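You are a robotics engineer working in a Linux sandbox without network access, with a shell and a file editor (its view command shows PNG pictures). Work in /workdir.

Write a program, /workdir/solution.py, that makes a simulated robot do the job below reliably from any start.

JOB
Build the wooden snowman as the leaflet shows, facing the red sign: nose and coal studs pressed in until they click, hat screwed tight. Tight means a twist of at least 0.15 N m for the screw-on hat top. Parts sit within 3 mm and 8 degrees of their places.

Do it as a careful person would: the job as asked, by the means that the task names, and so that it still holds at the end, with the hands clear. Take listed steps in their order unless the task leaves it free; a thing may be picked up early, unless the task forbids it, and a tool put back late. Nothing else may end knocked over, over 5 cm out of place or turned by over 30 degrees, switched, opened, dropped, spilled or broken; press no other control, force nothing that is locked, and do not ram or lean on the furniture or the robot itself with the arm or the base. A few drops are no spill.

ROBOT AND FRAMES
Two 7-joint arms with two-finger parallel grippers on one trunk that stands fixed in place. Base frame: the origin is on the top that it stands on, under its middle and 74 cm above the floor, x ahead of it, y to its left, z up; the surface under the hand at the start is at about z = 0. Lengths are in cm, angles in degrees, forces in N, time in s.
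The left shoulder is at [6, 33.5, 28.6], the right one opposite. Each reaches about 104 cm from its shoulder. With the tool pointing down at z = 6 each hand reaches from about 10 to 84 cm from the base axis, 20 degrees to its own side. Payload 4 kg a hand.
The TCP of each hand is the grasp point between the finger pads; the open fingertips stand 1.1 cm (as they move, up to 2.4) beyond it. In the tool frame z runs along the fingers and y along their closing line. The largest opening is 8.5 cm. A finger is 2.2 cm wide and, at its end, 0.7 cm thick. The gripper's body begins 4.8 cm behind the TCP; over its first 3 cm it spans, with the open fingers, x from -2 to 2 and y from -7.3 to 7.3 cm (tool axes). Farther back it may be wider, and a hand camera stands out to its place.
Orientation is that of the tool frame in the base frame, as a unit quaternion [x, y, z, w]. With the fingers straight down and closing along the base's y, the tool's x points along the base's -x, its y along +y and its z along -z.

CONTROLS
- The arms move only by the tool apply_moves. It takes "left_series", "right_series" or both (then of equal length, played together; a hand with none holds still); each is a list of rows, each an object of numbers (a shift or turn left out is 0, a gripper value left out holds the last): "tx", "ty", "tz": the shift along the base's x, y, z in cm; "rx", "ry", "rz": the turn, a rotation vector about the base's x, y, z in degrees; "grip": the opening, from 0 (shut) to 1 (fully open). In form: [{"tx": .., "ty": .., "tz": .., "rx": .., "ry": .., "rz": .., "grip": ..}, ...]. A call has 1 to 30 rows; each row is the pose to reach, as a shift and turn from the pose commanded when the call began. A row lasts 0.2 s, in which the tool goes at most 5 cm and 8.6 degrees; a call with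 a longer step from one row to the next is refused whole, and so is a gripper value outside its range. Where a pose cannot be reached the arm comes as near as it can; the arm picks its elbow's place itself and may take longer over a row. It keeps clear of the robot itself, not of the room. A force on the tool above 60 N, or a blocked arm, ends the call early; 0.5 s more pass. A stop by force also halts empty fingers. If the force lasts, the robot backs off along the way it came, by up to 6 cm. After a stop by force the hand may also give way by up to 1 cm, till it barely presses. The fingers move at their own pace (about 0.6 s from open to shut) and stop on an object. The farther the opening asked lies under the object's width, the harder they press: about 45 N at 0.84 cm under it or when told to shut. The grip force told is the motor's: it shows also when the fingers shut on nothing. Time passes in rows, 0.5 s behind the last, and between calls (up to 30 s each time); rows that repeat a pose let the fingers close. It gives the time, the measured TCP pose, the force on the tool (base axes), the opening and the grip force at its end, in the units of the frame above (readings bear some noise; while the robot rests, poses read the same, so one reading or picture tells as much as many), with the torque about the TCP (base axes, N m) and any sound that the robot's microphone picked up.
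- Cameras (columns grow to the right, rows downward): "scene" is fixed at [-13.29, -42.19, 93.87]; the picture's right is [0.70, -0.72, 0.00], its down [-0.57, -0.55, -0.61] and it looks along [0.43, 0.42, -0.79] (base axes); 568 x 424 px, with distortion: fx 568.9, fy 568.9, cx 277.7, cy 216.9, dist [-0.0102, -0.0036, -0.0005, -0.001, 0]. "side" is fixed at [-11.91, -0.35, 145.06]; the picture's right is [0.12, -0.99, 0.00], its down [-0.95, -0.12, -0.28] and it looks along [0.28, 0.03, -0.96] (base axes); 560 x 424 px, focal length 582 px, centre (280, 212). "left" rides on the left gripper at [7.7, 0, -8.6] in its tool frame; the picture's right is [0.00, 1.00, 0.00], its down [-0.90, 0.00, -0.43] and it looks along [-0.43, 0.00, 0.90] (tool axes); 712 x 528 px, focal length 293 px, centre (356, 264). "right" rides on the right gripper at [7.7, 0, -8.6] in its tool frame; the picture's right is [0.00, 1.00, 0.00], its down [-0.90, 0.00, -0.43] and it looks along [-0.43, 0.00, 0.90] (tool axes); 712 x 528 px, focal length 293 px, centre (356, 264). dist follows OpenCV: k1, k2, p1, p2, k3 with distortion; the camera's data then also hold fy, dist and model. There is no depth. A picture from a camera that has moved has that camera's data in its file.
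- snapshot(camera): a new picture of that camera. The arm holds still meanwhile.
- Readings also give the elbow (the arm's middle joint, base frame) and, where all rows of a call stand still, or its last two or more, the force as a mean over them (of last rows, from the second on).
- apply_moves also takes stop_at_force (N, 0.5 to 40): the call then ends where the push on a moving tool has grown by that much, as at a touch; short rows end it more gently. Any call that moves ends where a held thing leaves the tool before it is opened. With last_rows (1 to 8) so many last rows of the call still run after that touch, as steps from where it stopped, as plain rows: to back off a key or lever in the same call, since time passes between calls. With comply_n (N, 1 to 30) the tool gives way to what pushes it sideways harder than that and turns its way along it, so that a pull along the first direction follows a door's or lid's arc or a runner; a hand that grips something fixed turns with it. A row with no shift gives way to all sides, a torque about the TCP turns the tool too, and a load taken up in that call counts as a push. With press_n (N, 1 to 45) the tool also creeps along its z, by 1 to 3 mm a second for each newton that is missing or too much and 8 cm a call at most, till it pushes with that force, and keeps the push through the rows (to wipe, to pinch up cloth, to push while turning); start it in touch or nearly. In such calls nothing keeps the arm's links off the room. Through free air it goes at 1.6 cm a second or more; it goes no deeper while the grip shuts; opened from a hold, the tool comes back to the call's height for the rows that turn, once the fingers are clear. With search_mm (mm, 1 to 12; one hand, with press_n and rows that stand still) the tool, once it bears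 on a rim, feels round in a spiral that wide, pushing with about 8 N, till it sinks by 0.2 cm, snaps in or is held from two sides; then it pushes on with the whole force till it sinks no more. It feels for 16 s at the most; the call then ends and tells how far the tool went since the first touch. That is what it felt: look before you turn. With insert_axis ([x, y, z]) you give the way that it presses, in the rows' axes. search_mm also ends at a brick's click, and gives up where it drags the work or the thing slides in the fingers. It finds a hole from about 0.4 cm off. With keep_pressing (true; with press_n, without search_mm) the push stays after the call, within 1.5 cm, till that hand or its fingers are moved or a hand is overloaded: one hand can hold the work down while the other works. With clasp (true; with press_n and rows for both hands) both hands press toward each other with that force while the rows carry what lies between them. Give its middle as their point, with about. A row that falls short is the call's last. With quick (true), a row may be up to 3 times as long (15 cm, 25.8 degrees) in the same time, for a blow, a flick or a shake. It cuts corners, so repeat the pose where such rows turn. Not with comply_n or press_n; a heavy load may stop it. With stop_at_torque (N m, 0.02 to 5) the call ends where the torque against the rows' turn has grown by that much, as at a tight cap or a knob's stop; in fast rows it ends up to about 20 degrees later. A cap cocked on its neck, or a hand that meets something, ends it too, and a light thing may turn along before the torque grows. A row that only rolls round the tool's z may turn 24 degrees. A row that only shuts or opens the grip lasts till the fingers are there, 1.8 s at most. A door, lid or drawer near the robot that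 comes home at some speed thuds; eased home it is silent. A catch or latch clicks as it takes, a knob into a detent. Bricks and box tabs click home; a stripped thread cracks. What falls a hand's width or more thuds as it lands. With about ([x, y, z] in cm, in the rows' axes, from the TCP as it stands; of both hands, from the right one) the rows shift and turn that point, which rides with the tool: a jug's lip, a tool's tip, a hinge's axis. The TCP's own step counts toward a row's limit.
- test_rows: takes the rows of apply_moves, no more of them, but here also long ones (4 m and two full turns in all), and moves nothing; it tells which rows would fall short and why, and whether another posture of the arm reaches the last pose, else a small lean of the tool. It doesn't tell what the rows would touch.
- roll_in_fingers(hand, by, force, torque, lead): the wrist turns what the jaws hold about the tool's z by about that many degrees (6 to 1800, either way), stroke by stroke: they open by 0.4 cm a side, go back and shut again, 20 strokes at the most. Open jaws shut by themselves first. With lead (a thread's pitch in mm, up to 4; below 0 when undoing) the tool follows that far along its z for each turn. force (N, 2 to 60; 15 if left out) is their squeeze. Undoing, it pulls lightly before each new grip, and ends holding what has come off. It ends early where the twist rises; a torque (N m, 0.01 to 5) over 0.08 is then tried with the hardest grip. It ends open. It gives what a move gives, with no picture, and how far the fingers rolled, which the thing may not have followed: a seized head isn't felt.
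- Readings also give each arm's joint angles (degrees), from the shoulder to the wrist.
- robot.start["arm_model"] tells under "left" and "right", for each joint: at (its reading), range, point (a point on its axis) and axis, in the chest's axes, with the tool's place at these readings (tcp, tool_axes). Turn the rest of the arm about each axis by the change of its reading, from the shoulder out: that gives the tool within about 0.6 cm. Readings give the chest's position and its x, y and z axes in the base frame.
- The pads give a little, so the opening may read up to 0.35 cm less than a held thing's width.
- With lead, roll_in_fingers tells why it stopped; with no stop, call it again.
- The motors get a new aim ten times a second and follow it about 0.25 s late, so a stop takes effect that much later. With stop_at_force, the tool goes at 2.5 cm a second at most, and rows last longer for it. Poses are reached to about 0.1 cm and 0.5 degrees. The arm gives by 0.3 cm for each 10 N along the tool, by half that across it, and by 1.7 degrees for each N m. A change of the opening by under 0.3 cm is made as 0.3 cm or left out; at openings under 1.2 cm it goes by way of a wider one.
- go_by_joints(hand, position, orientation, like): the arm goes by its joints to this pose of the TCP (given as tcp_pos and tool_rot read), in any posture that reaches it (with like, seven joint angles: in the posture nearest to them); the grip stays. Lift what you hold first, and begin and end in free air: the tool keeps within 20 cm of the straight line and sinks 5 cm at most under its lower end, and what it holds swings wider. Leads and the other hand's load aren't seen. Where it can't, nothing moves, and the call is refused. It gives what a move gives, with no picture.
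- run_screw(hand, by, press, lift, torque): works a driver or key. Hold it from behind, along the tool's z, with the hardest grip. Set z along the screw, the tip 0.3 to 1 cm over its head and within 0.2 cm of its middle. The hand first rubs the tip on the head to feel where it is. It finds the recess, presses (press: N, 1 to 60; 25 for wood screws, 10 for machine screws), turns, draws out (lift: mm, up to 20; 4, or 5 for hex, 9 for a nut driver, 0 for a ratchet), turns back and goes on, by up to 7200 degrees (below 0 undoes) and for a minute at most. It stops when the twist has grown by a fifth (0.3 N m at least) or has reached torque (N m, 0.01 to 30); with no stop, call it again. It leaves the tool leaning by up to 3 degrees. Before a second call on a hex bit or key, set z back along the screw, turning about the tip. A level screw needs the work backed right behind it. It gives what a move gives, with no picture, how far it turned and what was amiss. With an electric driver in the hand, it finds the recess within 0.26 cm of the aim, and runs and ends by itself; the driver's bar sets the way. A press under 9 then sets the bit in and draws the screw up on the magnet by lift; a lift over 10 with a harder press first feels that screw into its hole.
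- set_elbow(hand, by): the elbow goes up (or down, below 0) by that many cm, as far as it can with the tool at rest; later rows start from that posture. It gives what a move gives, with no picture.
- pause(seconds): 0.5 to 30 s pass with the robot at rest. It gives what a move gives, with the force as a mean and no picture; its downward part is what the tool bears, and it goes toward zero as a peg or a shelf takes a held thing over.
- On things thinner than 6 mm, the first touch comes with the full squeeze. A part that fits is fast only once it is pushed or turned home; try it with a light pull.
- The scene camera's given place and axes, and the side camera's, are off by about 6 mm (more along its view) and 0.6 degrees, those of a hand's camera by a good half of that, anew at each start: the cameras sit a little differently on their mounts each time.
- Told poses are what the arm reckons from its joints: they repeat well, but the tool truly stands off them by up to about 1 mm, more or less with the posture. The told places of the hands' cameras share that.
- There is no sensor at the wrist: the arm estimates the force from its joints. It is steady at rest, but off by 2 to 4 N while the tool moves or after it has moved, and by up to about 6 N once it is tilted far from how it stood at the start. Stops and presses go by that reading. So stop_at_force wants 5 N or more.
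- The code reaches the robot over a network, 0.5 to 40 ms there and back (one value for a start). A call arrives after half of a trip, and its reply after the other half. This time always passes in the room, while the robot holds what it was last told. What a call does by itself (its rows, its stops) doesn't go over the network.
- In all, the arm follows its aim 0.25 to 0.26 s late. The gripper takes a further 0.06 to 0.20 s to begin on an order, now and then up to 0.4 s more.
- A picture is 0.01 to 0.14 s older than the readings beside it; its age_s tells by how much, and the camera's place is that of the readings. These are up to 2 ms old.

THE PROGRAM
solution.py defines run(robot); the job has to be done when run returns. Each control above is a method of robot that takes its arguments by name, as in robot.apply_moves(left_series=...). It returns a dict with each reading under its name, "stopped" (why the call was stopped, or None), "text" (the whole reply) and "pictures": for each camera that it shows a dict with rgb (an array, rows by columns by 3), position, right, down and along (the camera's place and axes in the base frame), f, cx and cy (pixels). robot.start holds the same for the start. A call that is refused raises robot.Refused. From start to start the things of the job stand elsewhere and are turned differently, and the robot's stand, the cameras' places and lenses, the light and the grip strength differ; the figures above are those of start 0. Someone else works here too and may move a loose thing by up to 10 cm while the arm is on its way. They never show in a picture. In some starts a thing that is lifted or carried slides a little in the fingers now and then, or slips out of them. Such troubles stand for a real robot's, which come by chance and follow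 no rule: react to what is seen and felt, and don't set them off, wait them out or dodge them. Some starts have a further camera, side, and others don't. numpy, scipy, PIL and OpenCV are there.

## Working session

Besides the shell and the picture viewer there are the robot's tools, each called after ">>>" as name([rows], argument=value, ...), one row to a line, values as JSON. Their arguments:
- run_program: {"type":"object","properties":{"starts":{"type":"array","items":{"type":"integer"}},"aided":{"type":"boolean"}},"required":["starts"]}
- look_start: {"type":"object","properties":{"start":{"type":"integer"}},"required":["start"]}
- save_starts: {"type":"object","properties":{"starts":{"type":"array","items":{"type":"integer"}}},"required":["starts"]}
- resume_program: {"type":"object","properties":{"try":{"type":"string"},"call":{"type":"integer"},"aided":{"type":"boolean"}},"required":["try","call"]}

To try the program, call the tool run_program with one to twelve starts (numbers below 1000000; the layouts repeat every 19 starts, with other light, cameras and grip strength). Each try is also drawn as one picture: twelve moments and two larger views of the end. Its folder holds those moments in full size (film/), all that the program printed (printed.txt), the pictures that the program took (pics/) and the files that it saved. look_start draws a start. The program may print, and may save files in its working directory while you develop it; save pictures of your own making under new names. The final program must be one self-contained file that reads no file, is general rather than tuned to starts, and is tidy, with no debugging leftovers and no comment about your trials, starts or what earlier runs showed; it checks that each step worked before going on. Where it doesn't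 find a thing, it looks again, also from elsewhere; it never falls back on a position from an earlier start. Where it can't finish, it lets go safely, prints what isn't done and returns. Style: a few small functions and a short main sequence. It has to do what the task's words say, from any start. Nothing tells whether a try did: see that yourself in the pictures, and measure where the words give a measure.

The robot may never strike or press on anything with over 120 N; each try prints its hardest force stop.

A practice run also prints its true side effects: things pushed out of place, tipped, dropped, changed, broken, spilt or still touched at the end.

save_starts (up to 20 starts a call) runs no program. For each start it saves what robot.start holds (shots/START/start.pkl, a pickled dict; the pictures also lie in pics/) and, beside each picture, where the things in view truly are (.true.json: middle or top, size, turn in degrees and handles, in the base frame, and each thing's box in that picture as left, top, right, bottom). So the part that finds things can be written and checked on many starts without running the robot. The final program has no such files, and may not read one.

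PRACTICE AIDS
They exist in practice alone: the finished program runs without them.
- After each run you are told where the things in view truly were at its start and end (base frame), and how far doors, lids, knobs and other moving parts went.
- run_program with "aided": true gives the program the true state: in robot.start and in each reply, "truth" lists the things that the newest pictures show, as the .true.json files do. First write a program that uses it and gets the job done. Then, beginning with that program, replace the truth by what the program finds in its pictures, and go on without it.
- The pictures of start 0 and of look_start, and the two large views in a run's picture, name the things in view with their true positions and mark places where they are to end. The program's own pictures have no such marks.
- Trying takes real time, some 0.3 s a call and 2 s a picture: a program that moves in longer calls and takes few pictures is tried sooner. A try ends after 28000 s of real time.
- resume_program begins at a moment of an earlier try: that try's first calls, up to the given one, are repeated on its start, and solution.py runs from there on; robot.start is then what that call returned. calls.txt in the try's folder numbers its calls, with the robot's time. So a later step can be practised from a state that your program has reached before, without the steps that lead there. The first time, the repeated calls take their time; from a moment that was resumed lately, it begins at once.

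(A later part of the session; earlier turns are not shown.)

```bash
cd /workdir; cat dev/core0.py; cat dev/expc.py; cat dev/exp6.py
```

```text
import numpy as np, pickle, time
from scipy.spatial.transform import Rotation
np.set_printoptions(precision=2,suppress=True,linewidth=200)
X, Y, Z = np.eye(3)
norm = np.linalg.norm
def unit(v):
    v = np.asarray(v, float); return v / (norm(v, axis=-1, keepdims=True) + 1e-12)
def shift(*v):
    T = np.eye(4); T[:3, 3] = v[0] if len(v) == 1 else v; return T
def turn(axis, deg):
    T = np.eye(4); T[:3, :3] = Rotation.from_rotvec(unit(axis) * deg, degrees=True).as_matrix(); return T
def apply(T, P): return np.asarray(P) @ T[:3, :3].T + T[:3, 3]
inv = np.linalg.inv
DOWN = turn(Y, 180)
def lean(yaw, tilt): return turn(Z, yaw) @ turn(Y, -tilt) @ DOWN
def tip(w): return np.sqrt(5.715**2 - (w / 2 - .49)**2) - 3.25
def chain(a, b, r, gap=None):
    n = int(norm(np.subtract(b, a)) / (gap or r)) + 2
    return np.c_[np.linspace(a, b, n), np.full(n, r)]
def placed(T, S): return np.c_[apply(T, S[:, :3]), S[:, 3]]
def hand_boxes(w):
    t, h = tip(w), w / 2
    out = max(6.2, h + 3.1)
    F = [(0, h + .38, t - 1.9, 1.1, .38, 1.9, 0), (0, h + 1.05, t - 2.2, 1.0, .35, 1.6, 0),
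         (0, h + 1.7, t - 4.35, 1.7, 1.4, .95, 0), (0, (h + 3.1 + out) / 4 + h / 4 + .15, t - 5.9, 2, (h + 3.1 + out) / 4 - h / 4 - .15, .9, 0)]
    B = [(x, s * y, *rest) for x, y, *rest in F for s in (1, -1)]
    B += [(0, 0, -7.2, 2, out, 2.4, 0), (0, 0, -18, 0, 0, 7, 3.9), (8.1, 0, -9.6, .6, .4, .6, 1.1), (5.4, 0, -11, 1.5, 0, .4, .5),
          (5.8, 0, -14.6, 1.2, 3.5, .5, 1.2), (-4.2, 0, -9.85, 1.1, 1.6, 1.85, 0), (0, 0, -31, 0, 0, 0, 5.7)]
    return np.array(B, float)
def hand_gap(tools, w, world):
    "room between the hand and world, per tool and box"
    B = hand_boxes(w); R, p = tools[:, :3, :3], tools[:, :3, 3]
    gap = R[:, 2] @ B[:, :3].T + p[:, 2:] - abs(R[:, 2]) @ B[:, 3:6].T - B[:, 6]
    P = ((world[None, :, :3] - p[:, None]) @ R).astype(np.float32)
    for i, b in enumerate(B.astype(np.float32)):
        d = np.maximum(abs(P - b[:3]) - b[3:6], 0)
        gap[:, i] = np.minimum(gap[:, i], (np.sqrt((d * d).sum(-1)) - world[:, 3]).min(1) - b[6])
    return gap
SIDE = dict(left=1, right=-1)
UPPER, FORE, HAND = 42.1, 31.4, 31.0
def shoulder(hand): return np.array([6, 33 * SIDE[hand], 28.6])
def zyz(M, flip):
    s = np.where(flip, -1., 1.)
    return np.degrees(np.stack([np.arctan2(s * M[..., 1, 2], s * M[..., 0, 2]), s * np.arccos(np.clip(M[..., 2, 2], -1, 1)), np.arctan2(s * M[..., 2, 1], -s * M[..., 2, 0])], -1))
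def posture(hand, tools, swivel, flip):
    R = tools[..., :3, :3]; S = shoulder(hand)
    W = tools[..., :3, 3] - HAND * R[..., 2]
    d = norm(W - S, axis=-1, keepdims=True); n = (W - S) / d
    c = np.clip((UPPER**2 + d * d - FORE**2) / (2 * UPPER * d), -1, .9999)
    u = unit(Z - n[..., 2:] * n); a = np.radians(swivel)
    e1 = c * n + np.sqrt(1 - c * c) * (np.cos(a) * u + np.sin(a) * np.cross(n, u))
    E = S + UPPER * e1; e2 = unit(W - E); y = unit(np.cross(e1, e2))
    F3 = np.stack([np.cross(y, e1), y, e1], -1); F4 = np.stack([np.cross(y, e2), y, e2], -2)
    q = np.concatenate([zyz(F3, F3[..., 2, 0] > 0), np.degrees(np.arccos((e1 * e2).sum(-1, keepdims=True))), zyz(F4 @ R * [-1, -1, 1], flip)], -1)
    s = SIDE[hand]
    return q * [-s, 1, s, 1, s, 1, s], E, W
def forward(hand, q):
    s = SIDE[hand]; a = np.array(q) * [-s, 1, s, 1, s, 1, s]
    T = shift(shoulder(hand)) @ turn(Z, a[0]) @ turn(Y, a[1]) @ turn(Z, a[2]) @ shift(0, 0, UPPER); E = T[:3, 3]
    T = T @ turn(Y, a[3]) @ shift(0, 0, FORE); W = T[:3, 3]
    return T @ turn(Z, a[4]) @ turn(Y, a[5]) @ turn(Z, a[6] + 180) @ shift(0, 0, HAND), E, W
def link_gap(A, B, world):
    D = (B - A)[..., None, :]; V = world[:, :3] - A[..., None, :]
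    t = np.clip((V * D).sum(-1) / (D * D).sum(-1), 0, 1)
    return (norm(V - t[..., None] * D, axis=-1) - world[:, 3]).min(-1)
LIMIT = np.array([172, 90, 175, 145, 175, 117, 175])
def best_postures(hand, paths, world, now):
    "paths: N x K x 4 x 4 ; returns margin (deg), cost, q at the first pose"
    best = np.full(len(paths), -1e9); Q = np.zeros((len(paths), 7)); M = np.full(len(paths), -99.)
    for swivel in (0, -15, 15, -30, 30, -45, 45, -60, 60):
        for flip in (False, True):
            q, E, W = posture(hand, paths, swivel, flip)
            if not flip: room = np.minimum(link_gap(E, W, world) - 4.5, link_gap(0 * E + shoulder(hand), E, world) - 5).min(1)
            m = np.minimum.reduce([((LIMIT - abs(q)) * [2, 1, 9, 2.5, 1, 1.5, 1]).min((1, 2)), (q[..., 3].min(1) - 25), 2 * (abs(q[..., 5]).min(1) - 8),
                                   120 - abs(np.diff(q[..., 4:], axis=1)).max((1, 2)), 5 * (room - 2)])
            val = np.minimum(m, 25) - .05 * abs(swivel) - .01 * abs(q[:, 0] - now) @ [1, 1, 1, 1, 2, 3, .5]
            k = val > best; best[k] = val[k]; Q[k] = q[k, 0]; M[k] = m[k]
    return M, best, Q
POST = np.vstack([[[0, 0, 1.5, 5.6], [0, 0, 6, 4.8]], chain([-.5, 0, 10], [-18, 0, 83], 2.3)] + [chain([-11, y, 9.4], [6.3, y, 9.4], 1.2) for y in (-1.6, 0, 1.6)])
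def column(hand, top=28.6): return chain(shoulder(hand) * [1, 1, 0], shoulder(hand) * [1, 1, 0] + [0, 0, top], 5.1, 3)
def slab(T, a, b, r, gap):
    u, v = np.meshgrid(np.linspace(r - a, a - r, int(2 * a / gap) + 1), np.linspace(r - b, b - r, int(2 * b / gap) + 1))
    return placed(T, np.c_[u.ravel(), v.ravel(), 0 * u.ravel(), 0 * u.ravel() + r * 1.1])
def lathe(profile):
    S = []
    z = np.arange(profile[0][0] + .25, profile[-1][0] - .1, .4)
    for h in z:
        r = np.interp(h, *np.array(profile).T)
        if r < .6: S.append([0, 0, h, r + .03])
        else: S += [[(r - .3) * np.cos(a), (r - .3) * np.sin(a), h, .36] for a in np.linspace(0, 2 * np.pi, int(r * 9), endpoint=False)]
    return np.array(S)
def ballshape(r, h): return np.array([[0, 0, h / 2, r]])
BODY = dict(big=ballshape(2.85, 5.4), middle=ballshape(2.45, 4.5), head=ballshape(2.05, 3.7), scarf=lathe([(0, 1.7), (.9, 1.7)]), brim=lathe([(0, 2.05), (.4, 2.05), (.41, 1.2), (1.1, 1.2)]),
    hat=np.array([[0, 0, .7, 1.4], [0, 0, 1.7, 1.4]]), stud=np.array([[0, 0, .3, .3], [0, 0, .7, .3], [0, 0, 1.45, .75]]), nose=np.array([[0, 0, .3, .3], [0, 0, .7, .3], [0, 0, 1.6, .66], [0, 0, 2.4, .5], [0, 0, 3.2, .35]]),
    tree=np.array([[0, 0, .4, .4], [0, 0, 2.4, 1.55], [0, 0, 3.8, 1.2], [0, 0, 5.2, .9], [0, 0, 6.5, .5]]),
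    twig=np.vstack([chain([0, 0, .3], [0, 0, 4], .32, .5), chain([0, 0, 4.5], [0, 0, 5.4], .72)]), broom=np.vstack([chain([0, 0, .3], [0, 0, 5], .32, .5), chain([0, 0, 5.8], [0, 0, 8.2], .9)]))
_d = slab(shift(0, 0, .8), 7.2, 7.2, .8, 1.2)
BODY['stand'] = np.vstack([_d[norm(_d[:, :2], axis=1) < 6.2], [[6.3 * np.cos(a), 6.3 * np.sin(a), .8, .9] for a in np.linspace(0, 6.28, 36)], chain([0, 0, 2], [0, 0, 18.3], .42, .5)])
BODY['board'] = slab(shift(0, 0, .9), 10.6, 5.3, .9, 1.5)
BODY['leaflet'] = np.vstack([slab(shift(0, -2.9, 13.3) @ turn(X, 63) @ shift(0, 0, -1.3), 21.5, 15.5, 1.5, 2.2), chain([-16, 3, 5], [16, 3, 5], 6)])
class Arm:
    def __init__(s, robot, hand):
        s.robot, s.hand, s.r = robot, hand, robot.start; s.T = s.pose(); s.quiet=False
    def g(s, k): return np.array(s.r[s.hand + '_' + k])
    def pose(s):
        T = shift(s.g('tcp_pos')); T[:3, :3] = Rotation.from_quat(s.g('tool_rot')).as_matrix(); return T
    def body(s):
        T, E, W = forward(s.hand, s.g('joint angles'))
        return np.vstack([chain(shoulder(s.hand), E, 5.2, 4), chain(E, W, 5, 4), chain(W, T[:3, 3], 5.5, 4), placed(T, np.array([[7, 0, -11, 4], [0, 4, -4, 4], [0, -4, -4, 4]]))])
    def report(s, what, T=None):
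        r = s.r
        ex = {k: v for k, v in r.items() if not k.startswith(('left_', 'right_', 'chest', 'left joints', 'right joints')) and k not in ('text', 'truth', 'pictures', 't', 'stopped')}
        log(f"[{CALLS[0]}]",what, s.hand[0], s.g('tcp_pos'), 'd', s.g('tcp_pos') - (s.T if T is None else T)[:3, 3], 'F', s.g('contact_force'), 'T', s.g('torque'), 'w', s.g('gripper_width'), s.g('gripper_force'), s.g('joint angles').round().astype(int), r['stopped'] or '', ex or '')
    def rows(s, T, step=4.5, astep=8):
        d = T[:3, 3] - s.T[:3, 3]; w = Rotation.from_matrix(T[:3, :3] @ s.T[:3, :3].T).as_rotvec(degrees=True)
        n = min(28, int(max(norm(d) / step, norm(w) / astep)) + 1)
        return [dict(zip(('tx', 'ty', 'tz', 'rx', 'ry', 'rz'), (np.r_[d, w] * i / n).tolist())) for i in range(1, n + 1)]
    def go(s, T=None, w=None, step=4.5, astep=8, hold=0, **kw):
        T = s.T if T is None else T
        rows = s.rows(T, step, astep)
        if w is not None: rows = [dict(r, grip=float(np.clip(w / 8.5, 0, 1))) for r in rows]
        CALLS[0]+=1
        s.r = s.robot.apply_moves(**{s.hand + '_series': rows + rows[-1:] * hold}, **kw)
        s.T = T; s.report('go')
        if s.r['stopped'] or 'out of reach' in s.r['text'] or 'press_n' in kw: s.T = s.pose()
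        return s.r
    def by(s, d, **kw): return s.go(shift(np.array(d,float)) @ s.T, **kw)
    def joints(s, T, like=None):
        kw = {} if like is None else dict(like=[float(v) for v in like])
        CALLS[0]+=1
        try: s.r = s.robot.go_by_joints(hand=s.hand, position=T[:3, 3].tolist(), orientation=Rotation.from_matrix(T[:3, :3]).as_quat().tolist(), **kw)
        except s.robot.Refused as e:
            log('refused', e); return None
        s.T = T; s.report("joints like %s" % (None if like is None else np.round(like).astype(int)))
        if s.r["stopped"]: s.T = s.pose()
        return s.r
    def snap(s, cam=None):
        CALLS[0]+=1
        r = s.robot.snapshot(camera=cam or s.hand); s.truth = r.get('truth'); log(f"[{CALLS[0]}] snap",cam or s.hand)
        return r['pictures'][cam or s.hand]
CALLS=[0]
LOG=[]
def log(*a):
    open('log.txt','a').write(' '.join(str(x) for x in a)+'\n')
NAMES = {'snowman stand': 'stand', 'big snowball': 'big', 'middle snowball': 'middle', 'snowman head': 'head', 'knitted scarf ring': 'scarf', 'top hat brim': 'brim', 'twig arm': 'twig', 'little fir tree': 'tree', 'toy broom': 'broom', 'screw-on hat top': 'hat', 'carrot nose': 'nose', 'coal stud': 'stud', 'peg board': 'board', 'snowman leaflet': 'leaflet'}
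def true_poses(truth):
    P = {}
    for t in truth:
        n = NAMES.get(t['name'])
        if not n: continue
        c = np.array(t['centre'], float); a = t['yaw']
        if n in ('stand', 'big', 'middle', 'head'): T = shift(c[0], c[1], t['foot_top_z'][0]) @ turn(Z, a - 90)
        elif n == 'stud': T = shift(c) @ turn(Z, a + 180) @ turn(Y, 180 - t['tilt']) @ shift(0, 0, -1)
        elif n == 'nose': T = shift(c) @ turn(Z, a) @ turn(Y, t['tilt']) @ shift(0, 0, -1.8)
        else: T = shift(c[0], c[1], t['foot_top_z'][0]) @ turn(Z, a)
        if n in ('stud', 'twig'): n += '2' if n + '1' in P else '1'
        P[n] = T
    return P
def kind(n): return n.rstrip('12')
def show_truth(r, *names):
    for t in r['truth']:
        if NAMES.get(t['name']) in names: log('   truth', t['name'], t['centre'], 'yaw', t['yaw'], 'tilt', t['tilt'], t['foot_top_z'], {k:v for k,v in t.items() if k not in('name','centre','size','yaw','tilt','foot_top_z','box')} or '')
SAFE = 32
def raised(T, z=SAFE): return shift(0, 0, max(0, z - T[2, 3])) @ T
class Cell:
    def __init__(s, robot, poses):
        s.robot = robot; s.arms = {h: Arm(robot, h) for h in SIDE}; s.poses = poses
    def other(s, arm): return s.arms['left' if arm.hand == 'right' else 'right']
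    def parked(s, hand):
        T = shift(10, 62 * SIDE[hand], 38) @ lean(-90 * SIDE[hand], 0)
        return T, best_postures(hand, np.array([[T, T]]), POST, s.arms[hand].g('joint angles'))[2][0]
    def park(s, arm):
        T, q = s.parked(arm.hand)
        if norm(arm.T[:3, 3] - T[:3, 3]) > 1:
            if arm.T[2, 3] < SAFE - 1: arm.go(raised(arm.T))
            arm.joints(T, q)
    def world(s, arm, skip=()):
        o = s.other(arm); T, E, W = forward(o.hand, s.parked(o.hand)[1])
        return np.vstack([POST, column('left'), column('right'), chain(shoulder(o.hand), E, 5.2, 4), chain(E, W, 5, 4), chain(W, T[:3, 3], 6, 4)] + [placed(T, BODY[kind(n)]) for n, T in s.poses.items() if n not in skip])
    def rate(s, arm, tools, widths, back=np.zeros(3), skip=()):
        "tools reached by coming down from SAFE, then along -back"
        world = s.world(arm, skip); tools = np.array(tools)
        near = world[norm(world[:, :2] - tools[0, :2, 3], axis=1) < 42]
        ends = shift(back) @ tools
        paths = np.stack([np.array([raised(T) for T in ends])] + [shift(0, 0, h) @ ends for h in (12, 8, 5, 2.5, 1)] + [ends, shift(back * .66) @ tools, shift(back * .33) @ tools, tools], 1)
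        room = np.full(len(tools), 9.)
        for k in range(paths.shape[1] - 1, -1, -1):
            for w in widths:
                ok = room > 0
                if ok.any(): room[ok] = np.minimum(room[ok], (hand_gap(paths[ok, k], w, near) * np.r_[8, 8, 3, 3, np.ones(11)]).min(1))
        score = np.full(len(tools), -99.); Q = np.zeros((len(tools), 7)); ok = room > .2
        if ok.any():
            big = world[(world[:, 2] + world[:, 3] > 12) & (norm(world[:, :2] - shoulder(arm.hand)[:2], axis=1) > 1)]
            M, val, Q[ok] = best_postures(arm.hand, paths[ok][:, [0, 1, 3, 6, 9]], big, arm.g('joint angles'))
            score[ok] = np.where(M > 4, np.minimum(room[ok], 2) + val / 15, -50)
        return score, Q
    def travel(s, arm, T, q):
        s.park(s.other(arm))
        if arm.T[2, 3] < SAFE - 1: arm.go(raised(arm.T))
        if not arm.joints(raised(T), q): arm.joints(raised(T))
def grasp(yaw, tilt, height, width, depth, across=0):
    "tool pose in the part frame: the point at height on the axis lies depth inside the fingertips"
    return shift(0, 0, height) @ lean(yaw, tilt) @ shift(-across, 0, depth - tip(width))
def pick(c,name,tilts,height,width,depth,seat,back,tied=False,across=0,yaws=range(0,360,15),hands=('left','right')):
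    best=None
    for h in hands:
        arm=c.arms[h]
        for tilt in tilts:
            G=[grasp(a,tilt,height,width,depth,across) for a in yaws]
            s1,Q1=c.rate(arm,[c.poses[name]@g for g in G],[min(8.5,width+1.8),width],skip=[name])
            s2,Q2=c.rate(arm,[seat@g for g in G],[min(8.5,width+1.2),width],back,skip=[name])
            if tied: i=j=np.argmax(np.minimum(s1,s2))
            else: i,j=np.argmax(s1),np.argmax(s2)
            v=min(s1[i],s2[j])
            if best is None or v>best[0]: best=(v,arm,G[i],Q1[i],G[j],Q2[j],tilt,list(yaws)[i],list(yaws)[j])
    v,arm,G1,q1,G2,q2,tilt,a1,a2=best
    log('PICK',name,arm.hand,round(v,2),'tilt',tilt,a1,a2)
    T=c.poses[name]@G1
    c.travel(arm,T,q1); arm.go(shift(0,0,9)@T,w=min(8.5,width+1.8)); arm.snap()
    arm.go(T,step=2,hold=1); arm.go(w=0); arm.snap()
    arm.by([0,0,3],step=1); del c.poses[name]
    return arm,G2,q2
def see(c,*names):
    r=c.robot.snapshot(camera='side'); CALLS[0]+=1; show_truth(r,*names); return true_poses(r['truth'])
def tail(r): log('    TEXT',' | '.join(l for l in r['text'].split('\n') if not l.startswith(('left_','right_','chest'))))
def hold(c,arm,name,z,w,tilts=(-60,-70,-80,-90)):
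    S=c.poses['stand']; best=(-999,)
    for t in tilts:
        T=S@grasp(180,t,z,w,1.2); back=-unit(T[:3,2]*[1,1,0])*6
        sc,Q=c.rate(arm,[T],[w,w+1.6],back,skip=[name])
        log('hold',t,sc)
        if sc[0]>best[0]: best=(sc[0],T,Q[0],back)
    _,T,q,back=best
    arm.joints(raised(shift(back)@T),q); arm.go(shift(back)@T,w=w+1.6); tail(arm.r); arm.go(T,step=1.5,hold=1); tail(arm.r); arm.go(w=0); arm.snap()
    return back
def near(P,k,xy): 
    L=[T for n,T in P.items() if kind(n)==k]; return min(L,key=lambda T:norm(T[:2,3]-xy))
def tr(arm,*n): arm.snap(); show_truth({'truth':arm.truth},*n)
def jto(arm,T,*more):
    M,v,Q=best_postures(arm.hand,np.array([[T,T,*more]]),POST,arm.g('joint angles')); log('margin',M)
    if not arm.joints(T,Q[0]): raise SystemExit
def over(arm,T,*more):
    arm.go(raised(arm.T,28)); jto(arm,raised(T,28),T,*more); arm.go(T,step=3)
def run(robot):
    c=Cell(robot,{}); arm=c.arms['right']; o=c.arms['left']
    arm.by([-.4,.1,0]); arm.by([0,0,-1],step=.2,stop_at_force=6); arm.go(w=4.5); arm.go(raised(arm.T))
    c.poses=see(c,'stand','stud','big'); S=c.poses['stand']; B=c.poses['big']; P0=dict(c.poses)
    for name,R,zc,xy,roll in (('big',2.85,2.7,[27,3],-45),('middle',2.45,2.25,[43,12],-45)):
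        P=near(P0,'stud',xy); d=-P[:3,2]; yaw=np.degrees(np.arctan2(d[1],d[0]))
        sh=apply(P,[0,0,1.05]); T=shift(sh+[0,0,-.55])@lean(yaw,0)@shift(1.1,0,-tip(1.4)); G=inv(P)@T
        over(arm,shift(0,0,5)@T); arm.go(w=3); arm.go(T,step=1,hold=1); arm.go(w=0); arm.by([0,0,2],step=1)
        B=see(c,name,'stand')[name]; f=B[:3,0]
        def at(gap,off=(0,0)): return B@shift(R+gap,off[0],zc+off[1])@turn(X,roll)@turn(Y,90)@G
        over(arm,at(4),at(0))
        off=(.12,.08) if name=='big' else (-.1,-.08)
        arm.go(at(.3,off),hold=1); tr(arm,'stud',name)
        if norm(arm.pose()[:3,3]-at(.3)[:3,3])>.5: return
        arm.go(at(-.8,off),step=.1,hold=1); tr(arm,'stud',name,'stand')
        if name=='middle':
            hold(c,o,name,9.45,4.9,(-80,)); see(c,name,'stud')
            for n in (8,11,14,17,20,23):
                arm.go(press_n=n,insert_axis=(-f).tolist(),hold=8); log('   holder',o.hand,arm.r['left_tcp_pos'],arm.r['left_contact_force'])
                if arm.r.get('heard'): break
            tr(arm,'stud',name,'stand')
        arm.go(w=2.4); arm.by(f*3); tr(arm,'stud',name,'stand')
        if name=='big':
            B=see(c,name)[name]
            T=B@shift(.6,0,zc)@lean(90,-62)@shift(0,0,.9-tip(6.8)); back=-T[:3,2]*5
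            over(arm,shift(back)@T,T); arm.go(w=8.5); arm.go(T,step=1.5,hold=1); arm.snap()
            for w in (6.85,6.55,6.2,0):
                arm.go(w=w,hold=2)
                if arm.r.get('heard'): break
            tr(arm,'stud',name,'stand'); arm.go(w=8.5); arm.by(back)
    o.go(w=6.5); o.by([.5,6,0]); c.park(o)
    # twig, broom
    arm.go(raised(arm.T)); P=see(c,'stand','middle'); B=P['middle']; S=P['stand']
    T=B@shift(0,0,2.25)@turn(Z,90)@turn(Y,55)
    over(arm,T@shift(0,0,9)@DOWN); arm.snap(); arm.go(T@shift(-4,0,8)@turn(Y,15)@DOWN,hold=1); arm.snap(); log(B)
```

View /workdir/start0/pics/000_scene.png

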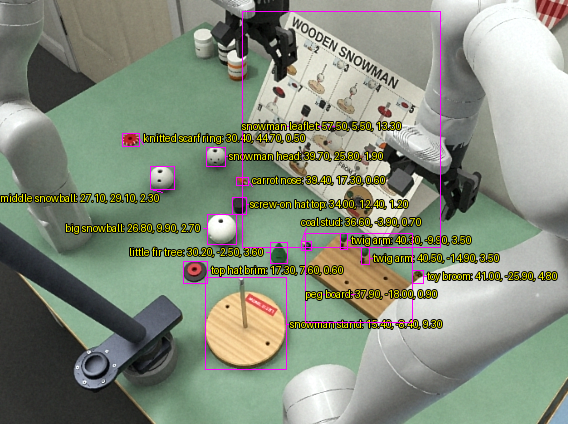

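View /workdir/dev/lay.png

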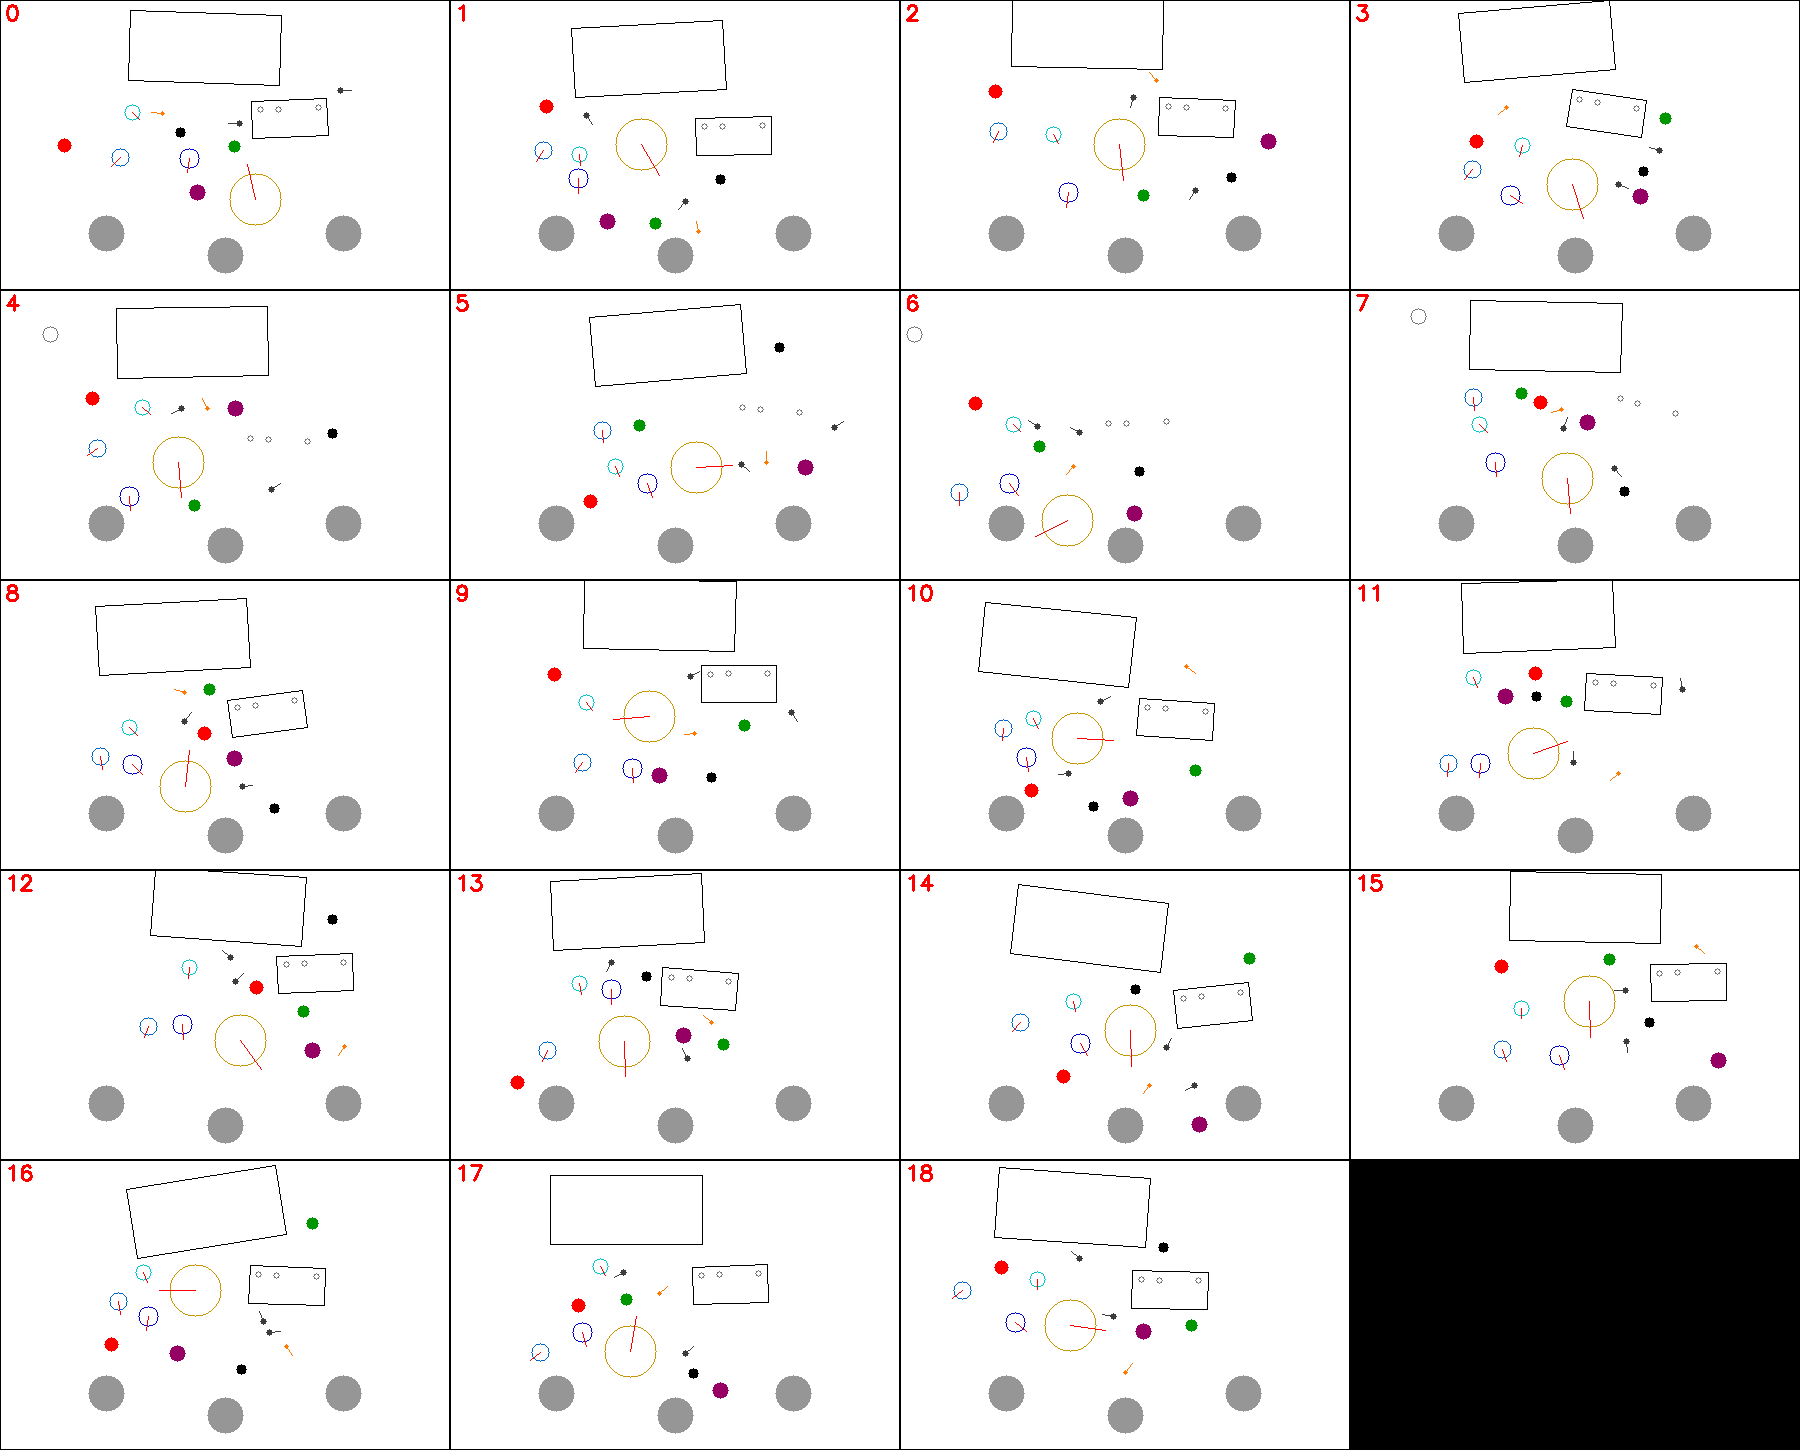

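```bash
cd /workdir; cat dev/lay.py; cat dev/vis.py; cat dev/mont.py; ls runs/016_start18 runs/016_start18/pics; cat shots/0/pics/000_side.true.json | head -c 5000; ls shots/0/pics
```

```text
import json,glob,numpy as np,cv2
S=3.6
def things(s):
    T={}
    for f in glob.glob(f'../shots/{s}/pics/*.true.json'):
        for t in json.load(open(f))['things']: T[(t['name'],tuple(t['centre']))]=t
    return list(T.values())
if __name__=='__main__':
  ims=[]
  for s in range(19):
    im=np.full((290,450,3),255,np.uint8)
    px=lambda p:(int(225-p[1]*S),int(255-p[0]*S))
    for c,r in (((6,33),5),((6,-33),5),((0,0),5)): cv2.circle(im,px(c),int(r*S),(150,150,150),-1)
    for t in things(s):
        n=t['name']; c=np.array(t['centre'][:2]); a=np.radians(t['yaw']); u=np.array([np.cos(a),np.sin(a)]); v=np.array([-u[1],u[0]])
        if 'leaflet' in n or 'board' in n:
            w,d=t['size'][0]/2,t['size'][1]/2
            cv2.polylines(im,[np.array([px(c+i*u*w+j*v*d) for i,j in((1,1),(1,-1),(-1,-1),(-1,1))])],True,(0,0,0))
        else:
            col={'stand':(0,150,200),'big':(200,0,0),'middle':(200,100,0),'head':(200,200,0),'scarf':(0,0,255),'brim':(100,0,150),'hat top':(0,0,0),'fir':(0,150,0),'nose':(0,120,255),'stud':(60,60,60)}
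            k=[x for x in col if x in n]
            cv2.circle(im,px(c),int(t['size'][0]/2*S+.5),col[k[0]] if k else (120,120,120),-1 if k and k[0] not in('stand','big','middle','head') else 1)
            if k and k[0] in('stand','big','middle','head'): cv2.line(im,px(c),px(c-v*t['size'][0]*.7),(0,0,255),1)
            if k and k[0] in('nose','stud'): cv2.line(im,px(c),px(c+u*3),col[k[0]],1)
    cv2.putText(im,str(s),(5,20),0,.7,(0,0,255),2); cv2.rectangle(im,(0,0),(449,289),(0,0,0)); ims.append(im)
  ims.append(ims[0]*0)
  cv2.imwrite('lay.png',np.vstack([np.hstack(ims[i*4:i*4+4]) for i in range(5)]))
import cv2,numpy as np,json
def load(f):
    f=f[:-4] if f.endswith('.png') else f
    c=json.load(open(f+'.json')); c={k:(np.array(v) if isinstance(v,list) else v) for k,v in c.items()}
    c['rgb']=cv2.imread(f+'.png')[:,:,::-1].copy(); return c
def proj(c,P):
    d=np.asarray(P)-c['position']; z=d@c['along']
    return np.stack([c['cx']+c['f']*(d@c['right'])/z,c['cy']+c['f']*(d@c['down'])/z],-1)
def rect(c,o,u,v,ur,vr,s=30,grid=1,gamma=1):
    U,V=np.meshgrid(np.arange(ur[0]*s,ur[1]*s)/s,np.arange(vr[1]*s,vr[0]*s,-1)/s)
    P=np.array(o)+U[...,None]*np.array(u)+V[...,None]*np.array(v)
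    m=proj(c,P).astype(np.float32)-.5
    im=cv2.remap(c['rgb'],m[...,0],m[...,1],cv2.INTER_CUBIC)
    im=(255*(im/255.)**gamma).astype(np.uint8); g=im.copy()
    if grid:
        for a in np.arange(np.ceil(ur[0]),ur[1],grid):
            x=int(round((a-ur[0])*s)); cv2.line(g,(x,0),(x,g.shape[0]),(255,255,0) if a%5==0 else (0,255,255),1)
            if a%1==0: cv2.putText(im,'%d'%a,(x+1,12),0,.4,(255,0,0),1);cv2.putText(g,'%d'%a,(x+1,12),0,.4,(255,0,0),1)
        for a in np.arange(np.ceil(vr[0]),vr[1],grid):
            y=int(round((vr[1]-a)*s)); cv2.line(g,(0,y),(g.shape[1],y),(255,255,0) if a%5==0 else (0,255,255),1)
            if a%1==0: cv2.putText(im,'%d'%a,(1,y-1),0,.4,(255,0,0),1);cv2.putText(g,'%d'%a,(1,y-1),0,.4,(255,0,0),1)
        im=cv2.addWeighted(im,.65,g,.35,0)
    return im
def save(f,im): cv2.imwrite(f,np.ascontiguousarray(im[:,:,::-1]))
import cv2,numpy as np,sys,os
out=sys.argv[1]; cols=int(sys.argv[2]); sc=float(sys.argv[3]); ims=[]
for f in sys.argv[4:]:
    im=cv2.imread(f)
    if not ims: H,W=im.shape[:2]
    im=cv2.resize(im,(int(W*sc),int(H*sc)),interpolation=cv2.INTER_AREA if sc<1 else cv2.INTER_CUBIC)
    cv2.putText(im,os.path.basename(f)[:-4],(5,18),0,.6,(0,255,255),2); ims.append(im)
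while len(ims)%cols: ims.append(ims[0]*0)
cv2.imwrite(out,np.vstack([np.hstack(ims[i:i+cols]) for i in range(0,len(ims),cols)]))
runs/016_start18:
calls.txt
film
film.png
log.txt
pics
printed.txt
solution.py

runs/016_start18/pics:
124_right.json
124_right.png
129_side.json
129_side.png
138_side.json
138_side.png
144_right.json
144_right.png
146_right.json
146_right.png
149_right.json
149_right.png
150_side.json
150_side.png
157_right.json
157_right.png
161_right.json
161_right.png
172_side.json
172_side.png
178_right.json
178_right.png
180_right.json
180_right.png
185_left.json
185_left.png
186_side.json
186_side.png
194_right.json
194_right.png
197_right.json
197_right.png
204_side.json
204_side.png
208_right.json
208_right.png
210_right.json
210_right.png
{"time_s": 0.0, "things": [{"name": "snowman stand", "centre": [15.4, -8.4, 9.3], "size": [14.2, 14.2, 18.6], "yaw": 102.0, "tilt": 0, "foot_top_z": [0.0, 18.6], "box": [295, 248, 354, 306]}, {"name": "big snowball", "centre": [26.8, 9.9, 2.7], "size": [5.7, 5.4, 5.7], "yaw": -97.0, "tilt": 90, "foot_top_z": [0.0, 5.4], "box": [246, 212, 269, 234]}, {"name": "middle snowball", "centre": [27.1, 29.1, 2.3], "size": [5.0, 4.5, 4.9], "yaw": -137.0, "tilt": 90, "foot_top_z": [0.0, 4.5], "box": [173, 204, 193, 223]}, {"name": "snowman head", "centre": [39.7, 25.8, 1.9], "size": [4.2, 3.7, 4.1], "yaw": -46.0, "tilt": 90, "foot_top_z": [0.0, 3.7], "box": [196, 162, 212, 178]}, {"name": "knitted scarf ring", "centre": [30.4, 44.7, 0.5], "size": [3.7, 3.7, 0.9], "yaw": -5.0, "tilt": 0, "foot_top_z": [0.0, 0.9], "box": [120, 190, 135, 204]}, {"name": "top hat brim", "centre": [17.3, 7.6, 0.6], "size": [4.5, 4.5, 1.1], "yaw": -154.0, "tilt": 0, "foot_top_z": [0.0, 1.1], "box": [253, 253, 271, 272]}, {"name": "twig arm", "centre":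 [40.3, -9.9, 3.5], "size": [1.4, 1.4, 6.1], "yaw": 2.0, "tilt": 0, "foot_top_z": [0.4, 6.5], "box": [338, 174, 344, 184]}, {"name": "twig arm", "centre": [40.5, -14.9, 3.5], "size": [1.4, 1.4, 6.1], "yaw": 2.0, "tilt": 0, "foot_top_z": [0.4, 6.5], "box": [358, 176, 364, 185]}, {"name": "little fir tree", "centre": [30.2, -2.5, 3.6], "size": [3.1, 3.1, 7.1], "yaw": 39.0, "tilt": 0, "foot_top_z": [0.0, 7.1], "box": [301, 210, 314, 222]}, {"name": "toy broom", "centre": [41.0, -25.9, 4.8], "size": [1.6, 1.6, 8.8], "yaw": -88.0, "tilt": 0, "foot_top_z": [0.4, 9.2], "box": [400, 174, 411, 189]}, {"name": "screw-on hat top", "centre": [34.0, 12.4, 1.2], "size": [2.8, 2.8, 2.4], "yaw": -43.0, "tilt": 0, "foot_top_z": [0.0, 2.4], "box": [246, 190, 257, 203]}, {"name": "carrot nose", "centre": [39.4, 17.3, 0.6], "size": [1.3, 1.3, 3.7], "yaw": 86.0, "tilt": 104, "foot_top_z": [-0.5, 1.7], "box": [230, 174, 243, 179]}, {"name": "coal stud", "centre": [36.6, -3.9, 0.7], "size": [1.4, 1.4, 2.0], "yaw": 93.0, "tilt": 90, "foot_top_z": [0.0, 1.4], "box": [311, 192, 319, 198]}, {"name": "coal stud", "centre": [45.8, -32.2, 0.7], "size": [1.4, 1.4, 2.0], "yaw": -94.0, "tilt": 90, "foot_top_z": [0.0, 1.4]}, {"name": "peg board", "centre": [37.9, -18.0, 0.9], "size": [21.0, 10.4, 1.8], "yaw": -88.0, "tilt": 0, "foot_top_z": [0.0, 1.8], "box": [328, 173, 411, 219]}, {"name": "snowman leaflet", "centre": [57.5, 5.5, 13.3], "size": [42.0, 19.3, 26.5], "yaw": -92.0, "tilt": 0, "foot_top_z": [0.0, 26.5], "box": [205, 37, 384, 163]}]}000_left.json
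000_left.png
000_left.true.json
000_right.json
000_right.png
000_right.true.json
000_scene.json
000_scene.png
000_scene.true.json
000_side.json
000_side.png
000_side.true.json
```

```bash
cd /workdir; python dev/mont.py dev/m.png 3 0.9 runs/016_start18/pics/{144_right,146_right,149_right,157_right,161_right,178_right,180_right,208_right,210_right}.png; cat runs/016_start18/log.txt | tail -70 | cut -c1-260
```

```text
   truth snowman stand [25.1, 15.3, 9.3] yaw -5.0 tilt 0 [0.0, 18.6] 
   truth middle snowball [25.1, 15.3, 9.5] yaw -5.0 tilt 90 [7.2, 11.7] 
[45] go r [42.71 11.84 27.93] d [ 0.09 -0.02 -0.07] F [ 0.2 -1.5  1.6] T [0.13 0.11 0.14] w 1.36 39.7 [ 27  54 -70  54  50  98 150]  
margin [30.29]
[46] joints like [  31   41  -22   71  -22   97 -143] r [25.63  6.62 28.04] d [-0.07  0.01  0.04] F [ 0.2 -2.6  2.1] T [ 0.14  0.19 -0.24] w 1.36 39.9 [  32   41  -19   71  -23   97 -142]  
[47] go r [25.68  6.63 10.84] d [-0.02  0.02  0.04] F [-0.8 -3.6  0.6] T [ 0.27 -0.03 -0.37] w 1.36 39.6 [  33   54  -18   81  -20   77 -132]  
[48] go r [25.9  10.3  10.72] d [-0.02 -0.01 -0.  ] F [ 0.  -3.9  0.8] T [ 0.38  0.13 -0.41] w 1.36 39.5 [  36   57  -17   74  -21   80 -135]  
[49] snap right
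   truth middle snowball [25.1, 15.3, 9.5] yaw -5.0 tilt 90 [7.2, 11.7] 
   truth coal stud [24.9, 12.4, 4.5] yaw -4.0 tilt 90 [3.5, 5.5] 
   truth coal stud [24.6, 11.6, 9.4] yaw -5.0 tilt 90 [8.4, 10.3] 
[50] go r [26.04 11.39 10.78] d [ 0.02 -0.02  0.06] F [ 0.7 -4.4  4.4] T [ 0.06 -0.02 -0.26] w 1.36 39.8 [  37   58  -17   72  -21   81 -136]  
[51] snap right
   truth snowman stand [25.1, 15.3, 9.3] yaw -5.0 tilt 0 [0.0, 18.6] 
   truth middle snowball [25.1, 15.4, 9.5] yaw -6.0 tilt 90 [7.2, 11.7] 
   truth coal stud [24.9, 12.5, 4.5] yaw -4.0 tilt 90 [3.5, 5.5] 
   truth coal stud [24.8, 12.7, 9.4] yaw -5.0 tilt 90 [8.5, 10.4] 
hold -80 [2.29]
refused it found no way there; nothing moved
[53] go l [25.59 22.11  9.58] d [-0.11 -0.07 -0.03] F [2.1 2.7 0.3] T [-0.1   0.08 -0.19] w 6.53 0.1 [ -35   67    8  130  -50   74 -162]  
    TEXT t: 333.7 | left joints allow a turn about the tool's z of: [360.0, -40.0]
[54] go l [25.09 16.24  9.71] d [-0.09  0.04  0.1 ] F [0.3 2.8 0.4] T [-0.08 -0.09  0.09] w 6.53 0.1 [ -31   69    2  137  -60   67 -156]  
    TEXT t: 335.2 | left joints allow a turn about the tool's z of: [360.0, -40.0]
[55] go l [25.11 16.27  9.71] d [-0.07  0.07  0.1 ] F [1.  3.  0.7] T [-0.03 -0.08  0.02] w 4.96 40.1 [ -31   69    2  137  -60   67 -156]  
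[56] snap left
   truth middle snowball [25.0, 15.4, 9.5] yaw -6.0 tilt 90 [7.2, 11.7] 
   truth coal stud [24.9, 12.5, 4.5] yaw -4.0 tilt 90 [3.5, 5.5] 
   truth coal stud [24.8, 12.7, 9.4] yaw -6.0 tilt 90 [8.4, 10.4] 
[58] go r [26.03 11.57 10.76] d [0.01 0.16 0.04] F [ 0.1 -8.1  5.7] T [ 0.26  0.01 -0.38] w 1.36 39.7 [  37   58  -17   71  -21   81 -136]  
   holder left [25.12, 16.29, 9.71] [1.4, 3.6, 0.6]
[59] go r [26.05 11.61 10.76] d [0.02 0.04 0.  ] F [ -0.5 -11.1   6.1] T [ 0.37 -0.06 -0.43] w 1.36 39.6 [  37   58  -17   71  -21   82 -136]  
   holder left [25.15, 16.33, 9.7] [1.6, 6.8, 0.9]
[60] go r [26.07 11.64 10.77] d [0.02 0.03 0.01] F [ -0.8 -13.9   6.9] T [ 0.41  0.   -0.33] w 1.36 39.5 [  37   58  -17   70  -21   82 -136]  
   holder left [25.15, 16.36, 9.7] [1.6, 7.6, 0.8]
[61] go r [26.08 11.7  10.76] d [ 0.01  0.06 -0.01] F [ -1.4 -16.4   7.7] T [ 0.36  0.01 -0.27] w 1.36 39.4 [  38   58  -17   70  -21   82 -136]  
   holder left [25.15, 16.4, 9.71] [1.7, 8.7, 1.2]
[62] go r [26.09 11.81 10.77] d [0.01 0.11 0.01] F [ -1.2 -19.6   7.3] T [ 0.47  0.13 -0.27] w 1.36 39.7 [  38   58  -17   70  -21   83 -137]  
   holder left [25.17, 16.47, 9.71] [1.0, 10.8, 1.5]
[63] go r [26.1  12.04 10.78] d [0.01 0.23 0.01] F [ -2.2 -22.4   7.2] T [ 0.06  0.24 -0.2 ] w 1.36 39.7 [  38   59  -17   69  -21   83 -137]  {'heard': 'snap'}
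   holder left [25.19, 16.55, 9.7] [0.8, 12.6, 2.0]
[64] snap right
   truth snowman stand [25.1, 15.6, 9.3] yaw -5.0 tilt 0 [0.0, 18.6] 
   truth middle snowball [25.1, 15.7, 9.5] yaw -6.0 tilt 90 [7.2, 11.7] 
   truth coal stud [24.9, 12.8, 4.5] yaw -4.0 tilt 90 [3.5, 5.5] 
   truth coal stud [24.8, 13.3, 9.4] yaw -7.0 tilt 91 [8.5, 10.4] 
[65] go r [26.16 12.33 10.58] d [ 0.06  0.29 -0.2 ] F [ -1.3 -17.3   4. ] T [ 0.58  0.24 -0.14] w 2.48 1.0 [  38   59  -17   69  -21   83 -136]  
[66] go r [25.84  9.87 10.73] d [ 0.    0.82 -0.05] F [-0.4 -2.   0.2] T [ 0.14  0.21 -0.21] w 2.45 0.1 [  36   56  -17   75  -22   80 -134]  
[67] snap right
   truth snowman stand [25.1, 15.5, 9.3] yaw -5.0 tilt 0 [0.0, 18.6] 
   truth middle snowball [25.1, 15.5, 9.5] yaw -6.0 tilt 90 [7.2, 11.7] 
   truth coal stud [24.9, 12.6, 4.5] yaw -4.0 tilt 90 [3.5, 5.5] 
   truth coal stud [24.8, 13.0, 9.5] yaw -6.0 tilt 90 [8.5, 10.4] 
[68] go l [25.11 16.23  9.69] d [-0.07  0.03  0.08] F [ 0.5  3.  -2.5] T [-0.34 -0.03  0.11] w 6.56 0.1 [ -31   69    2  137  -60   67 -156]  
[69] go l [25.65 22.29  9.63] d [-0.03  0.09  0.02] F [2.  1.  0.1] T [ 0.03 -0.08 -0.11] w 6.56 0.1 [ -35   67    8  130  -50   74 -162]  
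[70] go l [25.58 22.17 32.07] d [-0.1  -0.03  0.07] F [ 2.7 -0.1 -0.7] T [-0.07 -0.24 -0.46] w 6.56 0.0 [  -4   32   50  134  -40  113 -176]  
[71] joints like [-82  -3   0  96   0  87  -8] l [ 9.99 62.03 37.95] d [-0.01  0.03 -0.05] F [0.8 1.6 0.7] T [-0.03  0.25  0.13] w 6.56 0.0 [-79  -3   4  96   0  87  -8]  
[72] go r [25.87  9.88 32.  ] d [0.03 0.83 0.  ] F [-1.  -4.3  0. ] T [ 0.31  0.27 -0.57] w 2.45 0.0 [  36   42  -18   60  -25  104 -148]  
   truth snowman stand [25.1, 15.5, 9.3] yaw -5.0 tilt 0 [0.0, 18.6] 
   truth middle snowball [25.1, 15.5, 9.5] yaw -6.0 tilt 90 [7.2, 11.7] 
[74] go r [25.88  9.88 31.95] d [ 0.04  0.83 -0.05] F [-1.2 -3.9  0. ] T [ 0.32  0.14 -0.54] w 2.45 0.1 [  36   43  -18   60  -25  104 -148]  
margin [3.52]
[75] joints like [ 31  67 -48  32  -8 115 108] r [32.39 14.72 27.99] d [-0.04 -0.01 -0.01] F [ 0.3 -4.7 -0.7] T [ 0.4   0.32 -0.47] w 2.45 0.1 [ 31  68 -48  31  -8 114 108]  
[76] go r [32.44 14.72 14.57] d [ 0.01 -0.01 -0.04] F [-0.3 -3.7  1.3] T [ 0.25  0.18 -0.32] w 2.45 0.1 [ 29  75 -46  41  -3 102 118]  
[77] snap right
[78] go r [29.38 15.1  17.38] d [0.04 0.05 0.06] F [-0.7 -5.2  2. ] T [ 0.23 -0.04 -0.7 ] w 2.45 0.1 [ 28  80 -50  40 -11 107 115]  
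[79] snap right
[[-0.1   0.99  0.   25.1 ]
 [-0.99 -0.1   0.   15.5 ]
 [ 0.    0.    1.    7.2 ]
 [ 0.    0.    0.    1.  ]]
```

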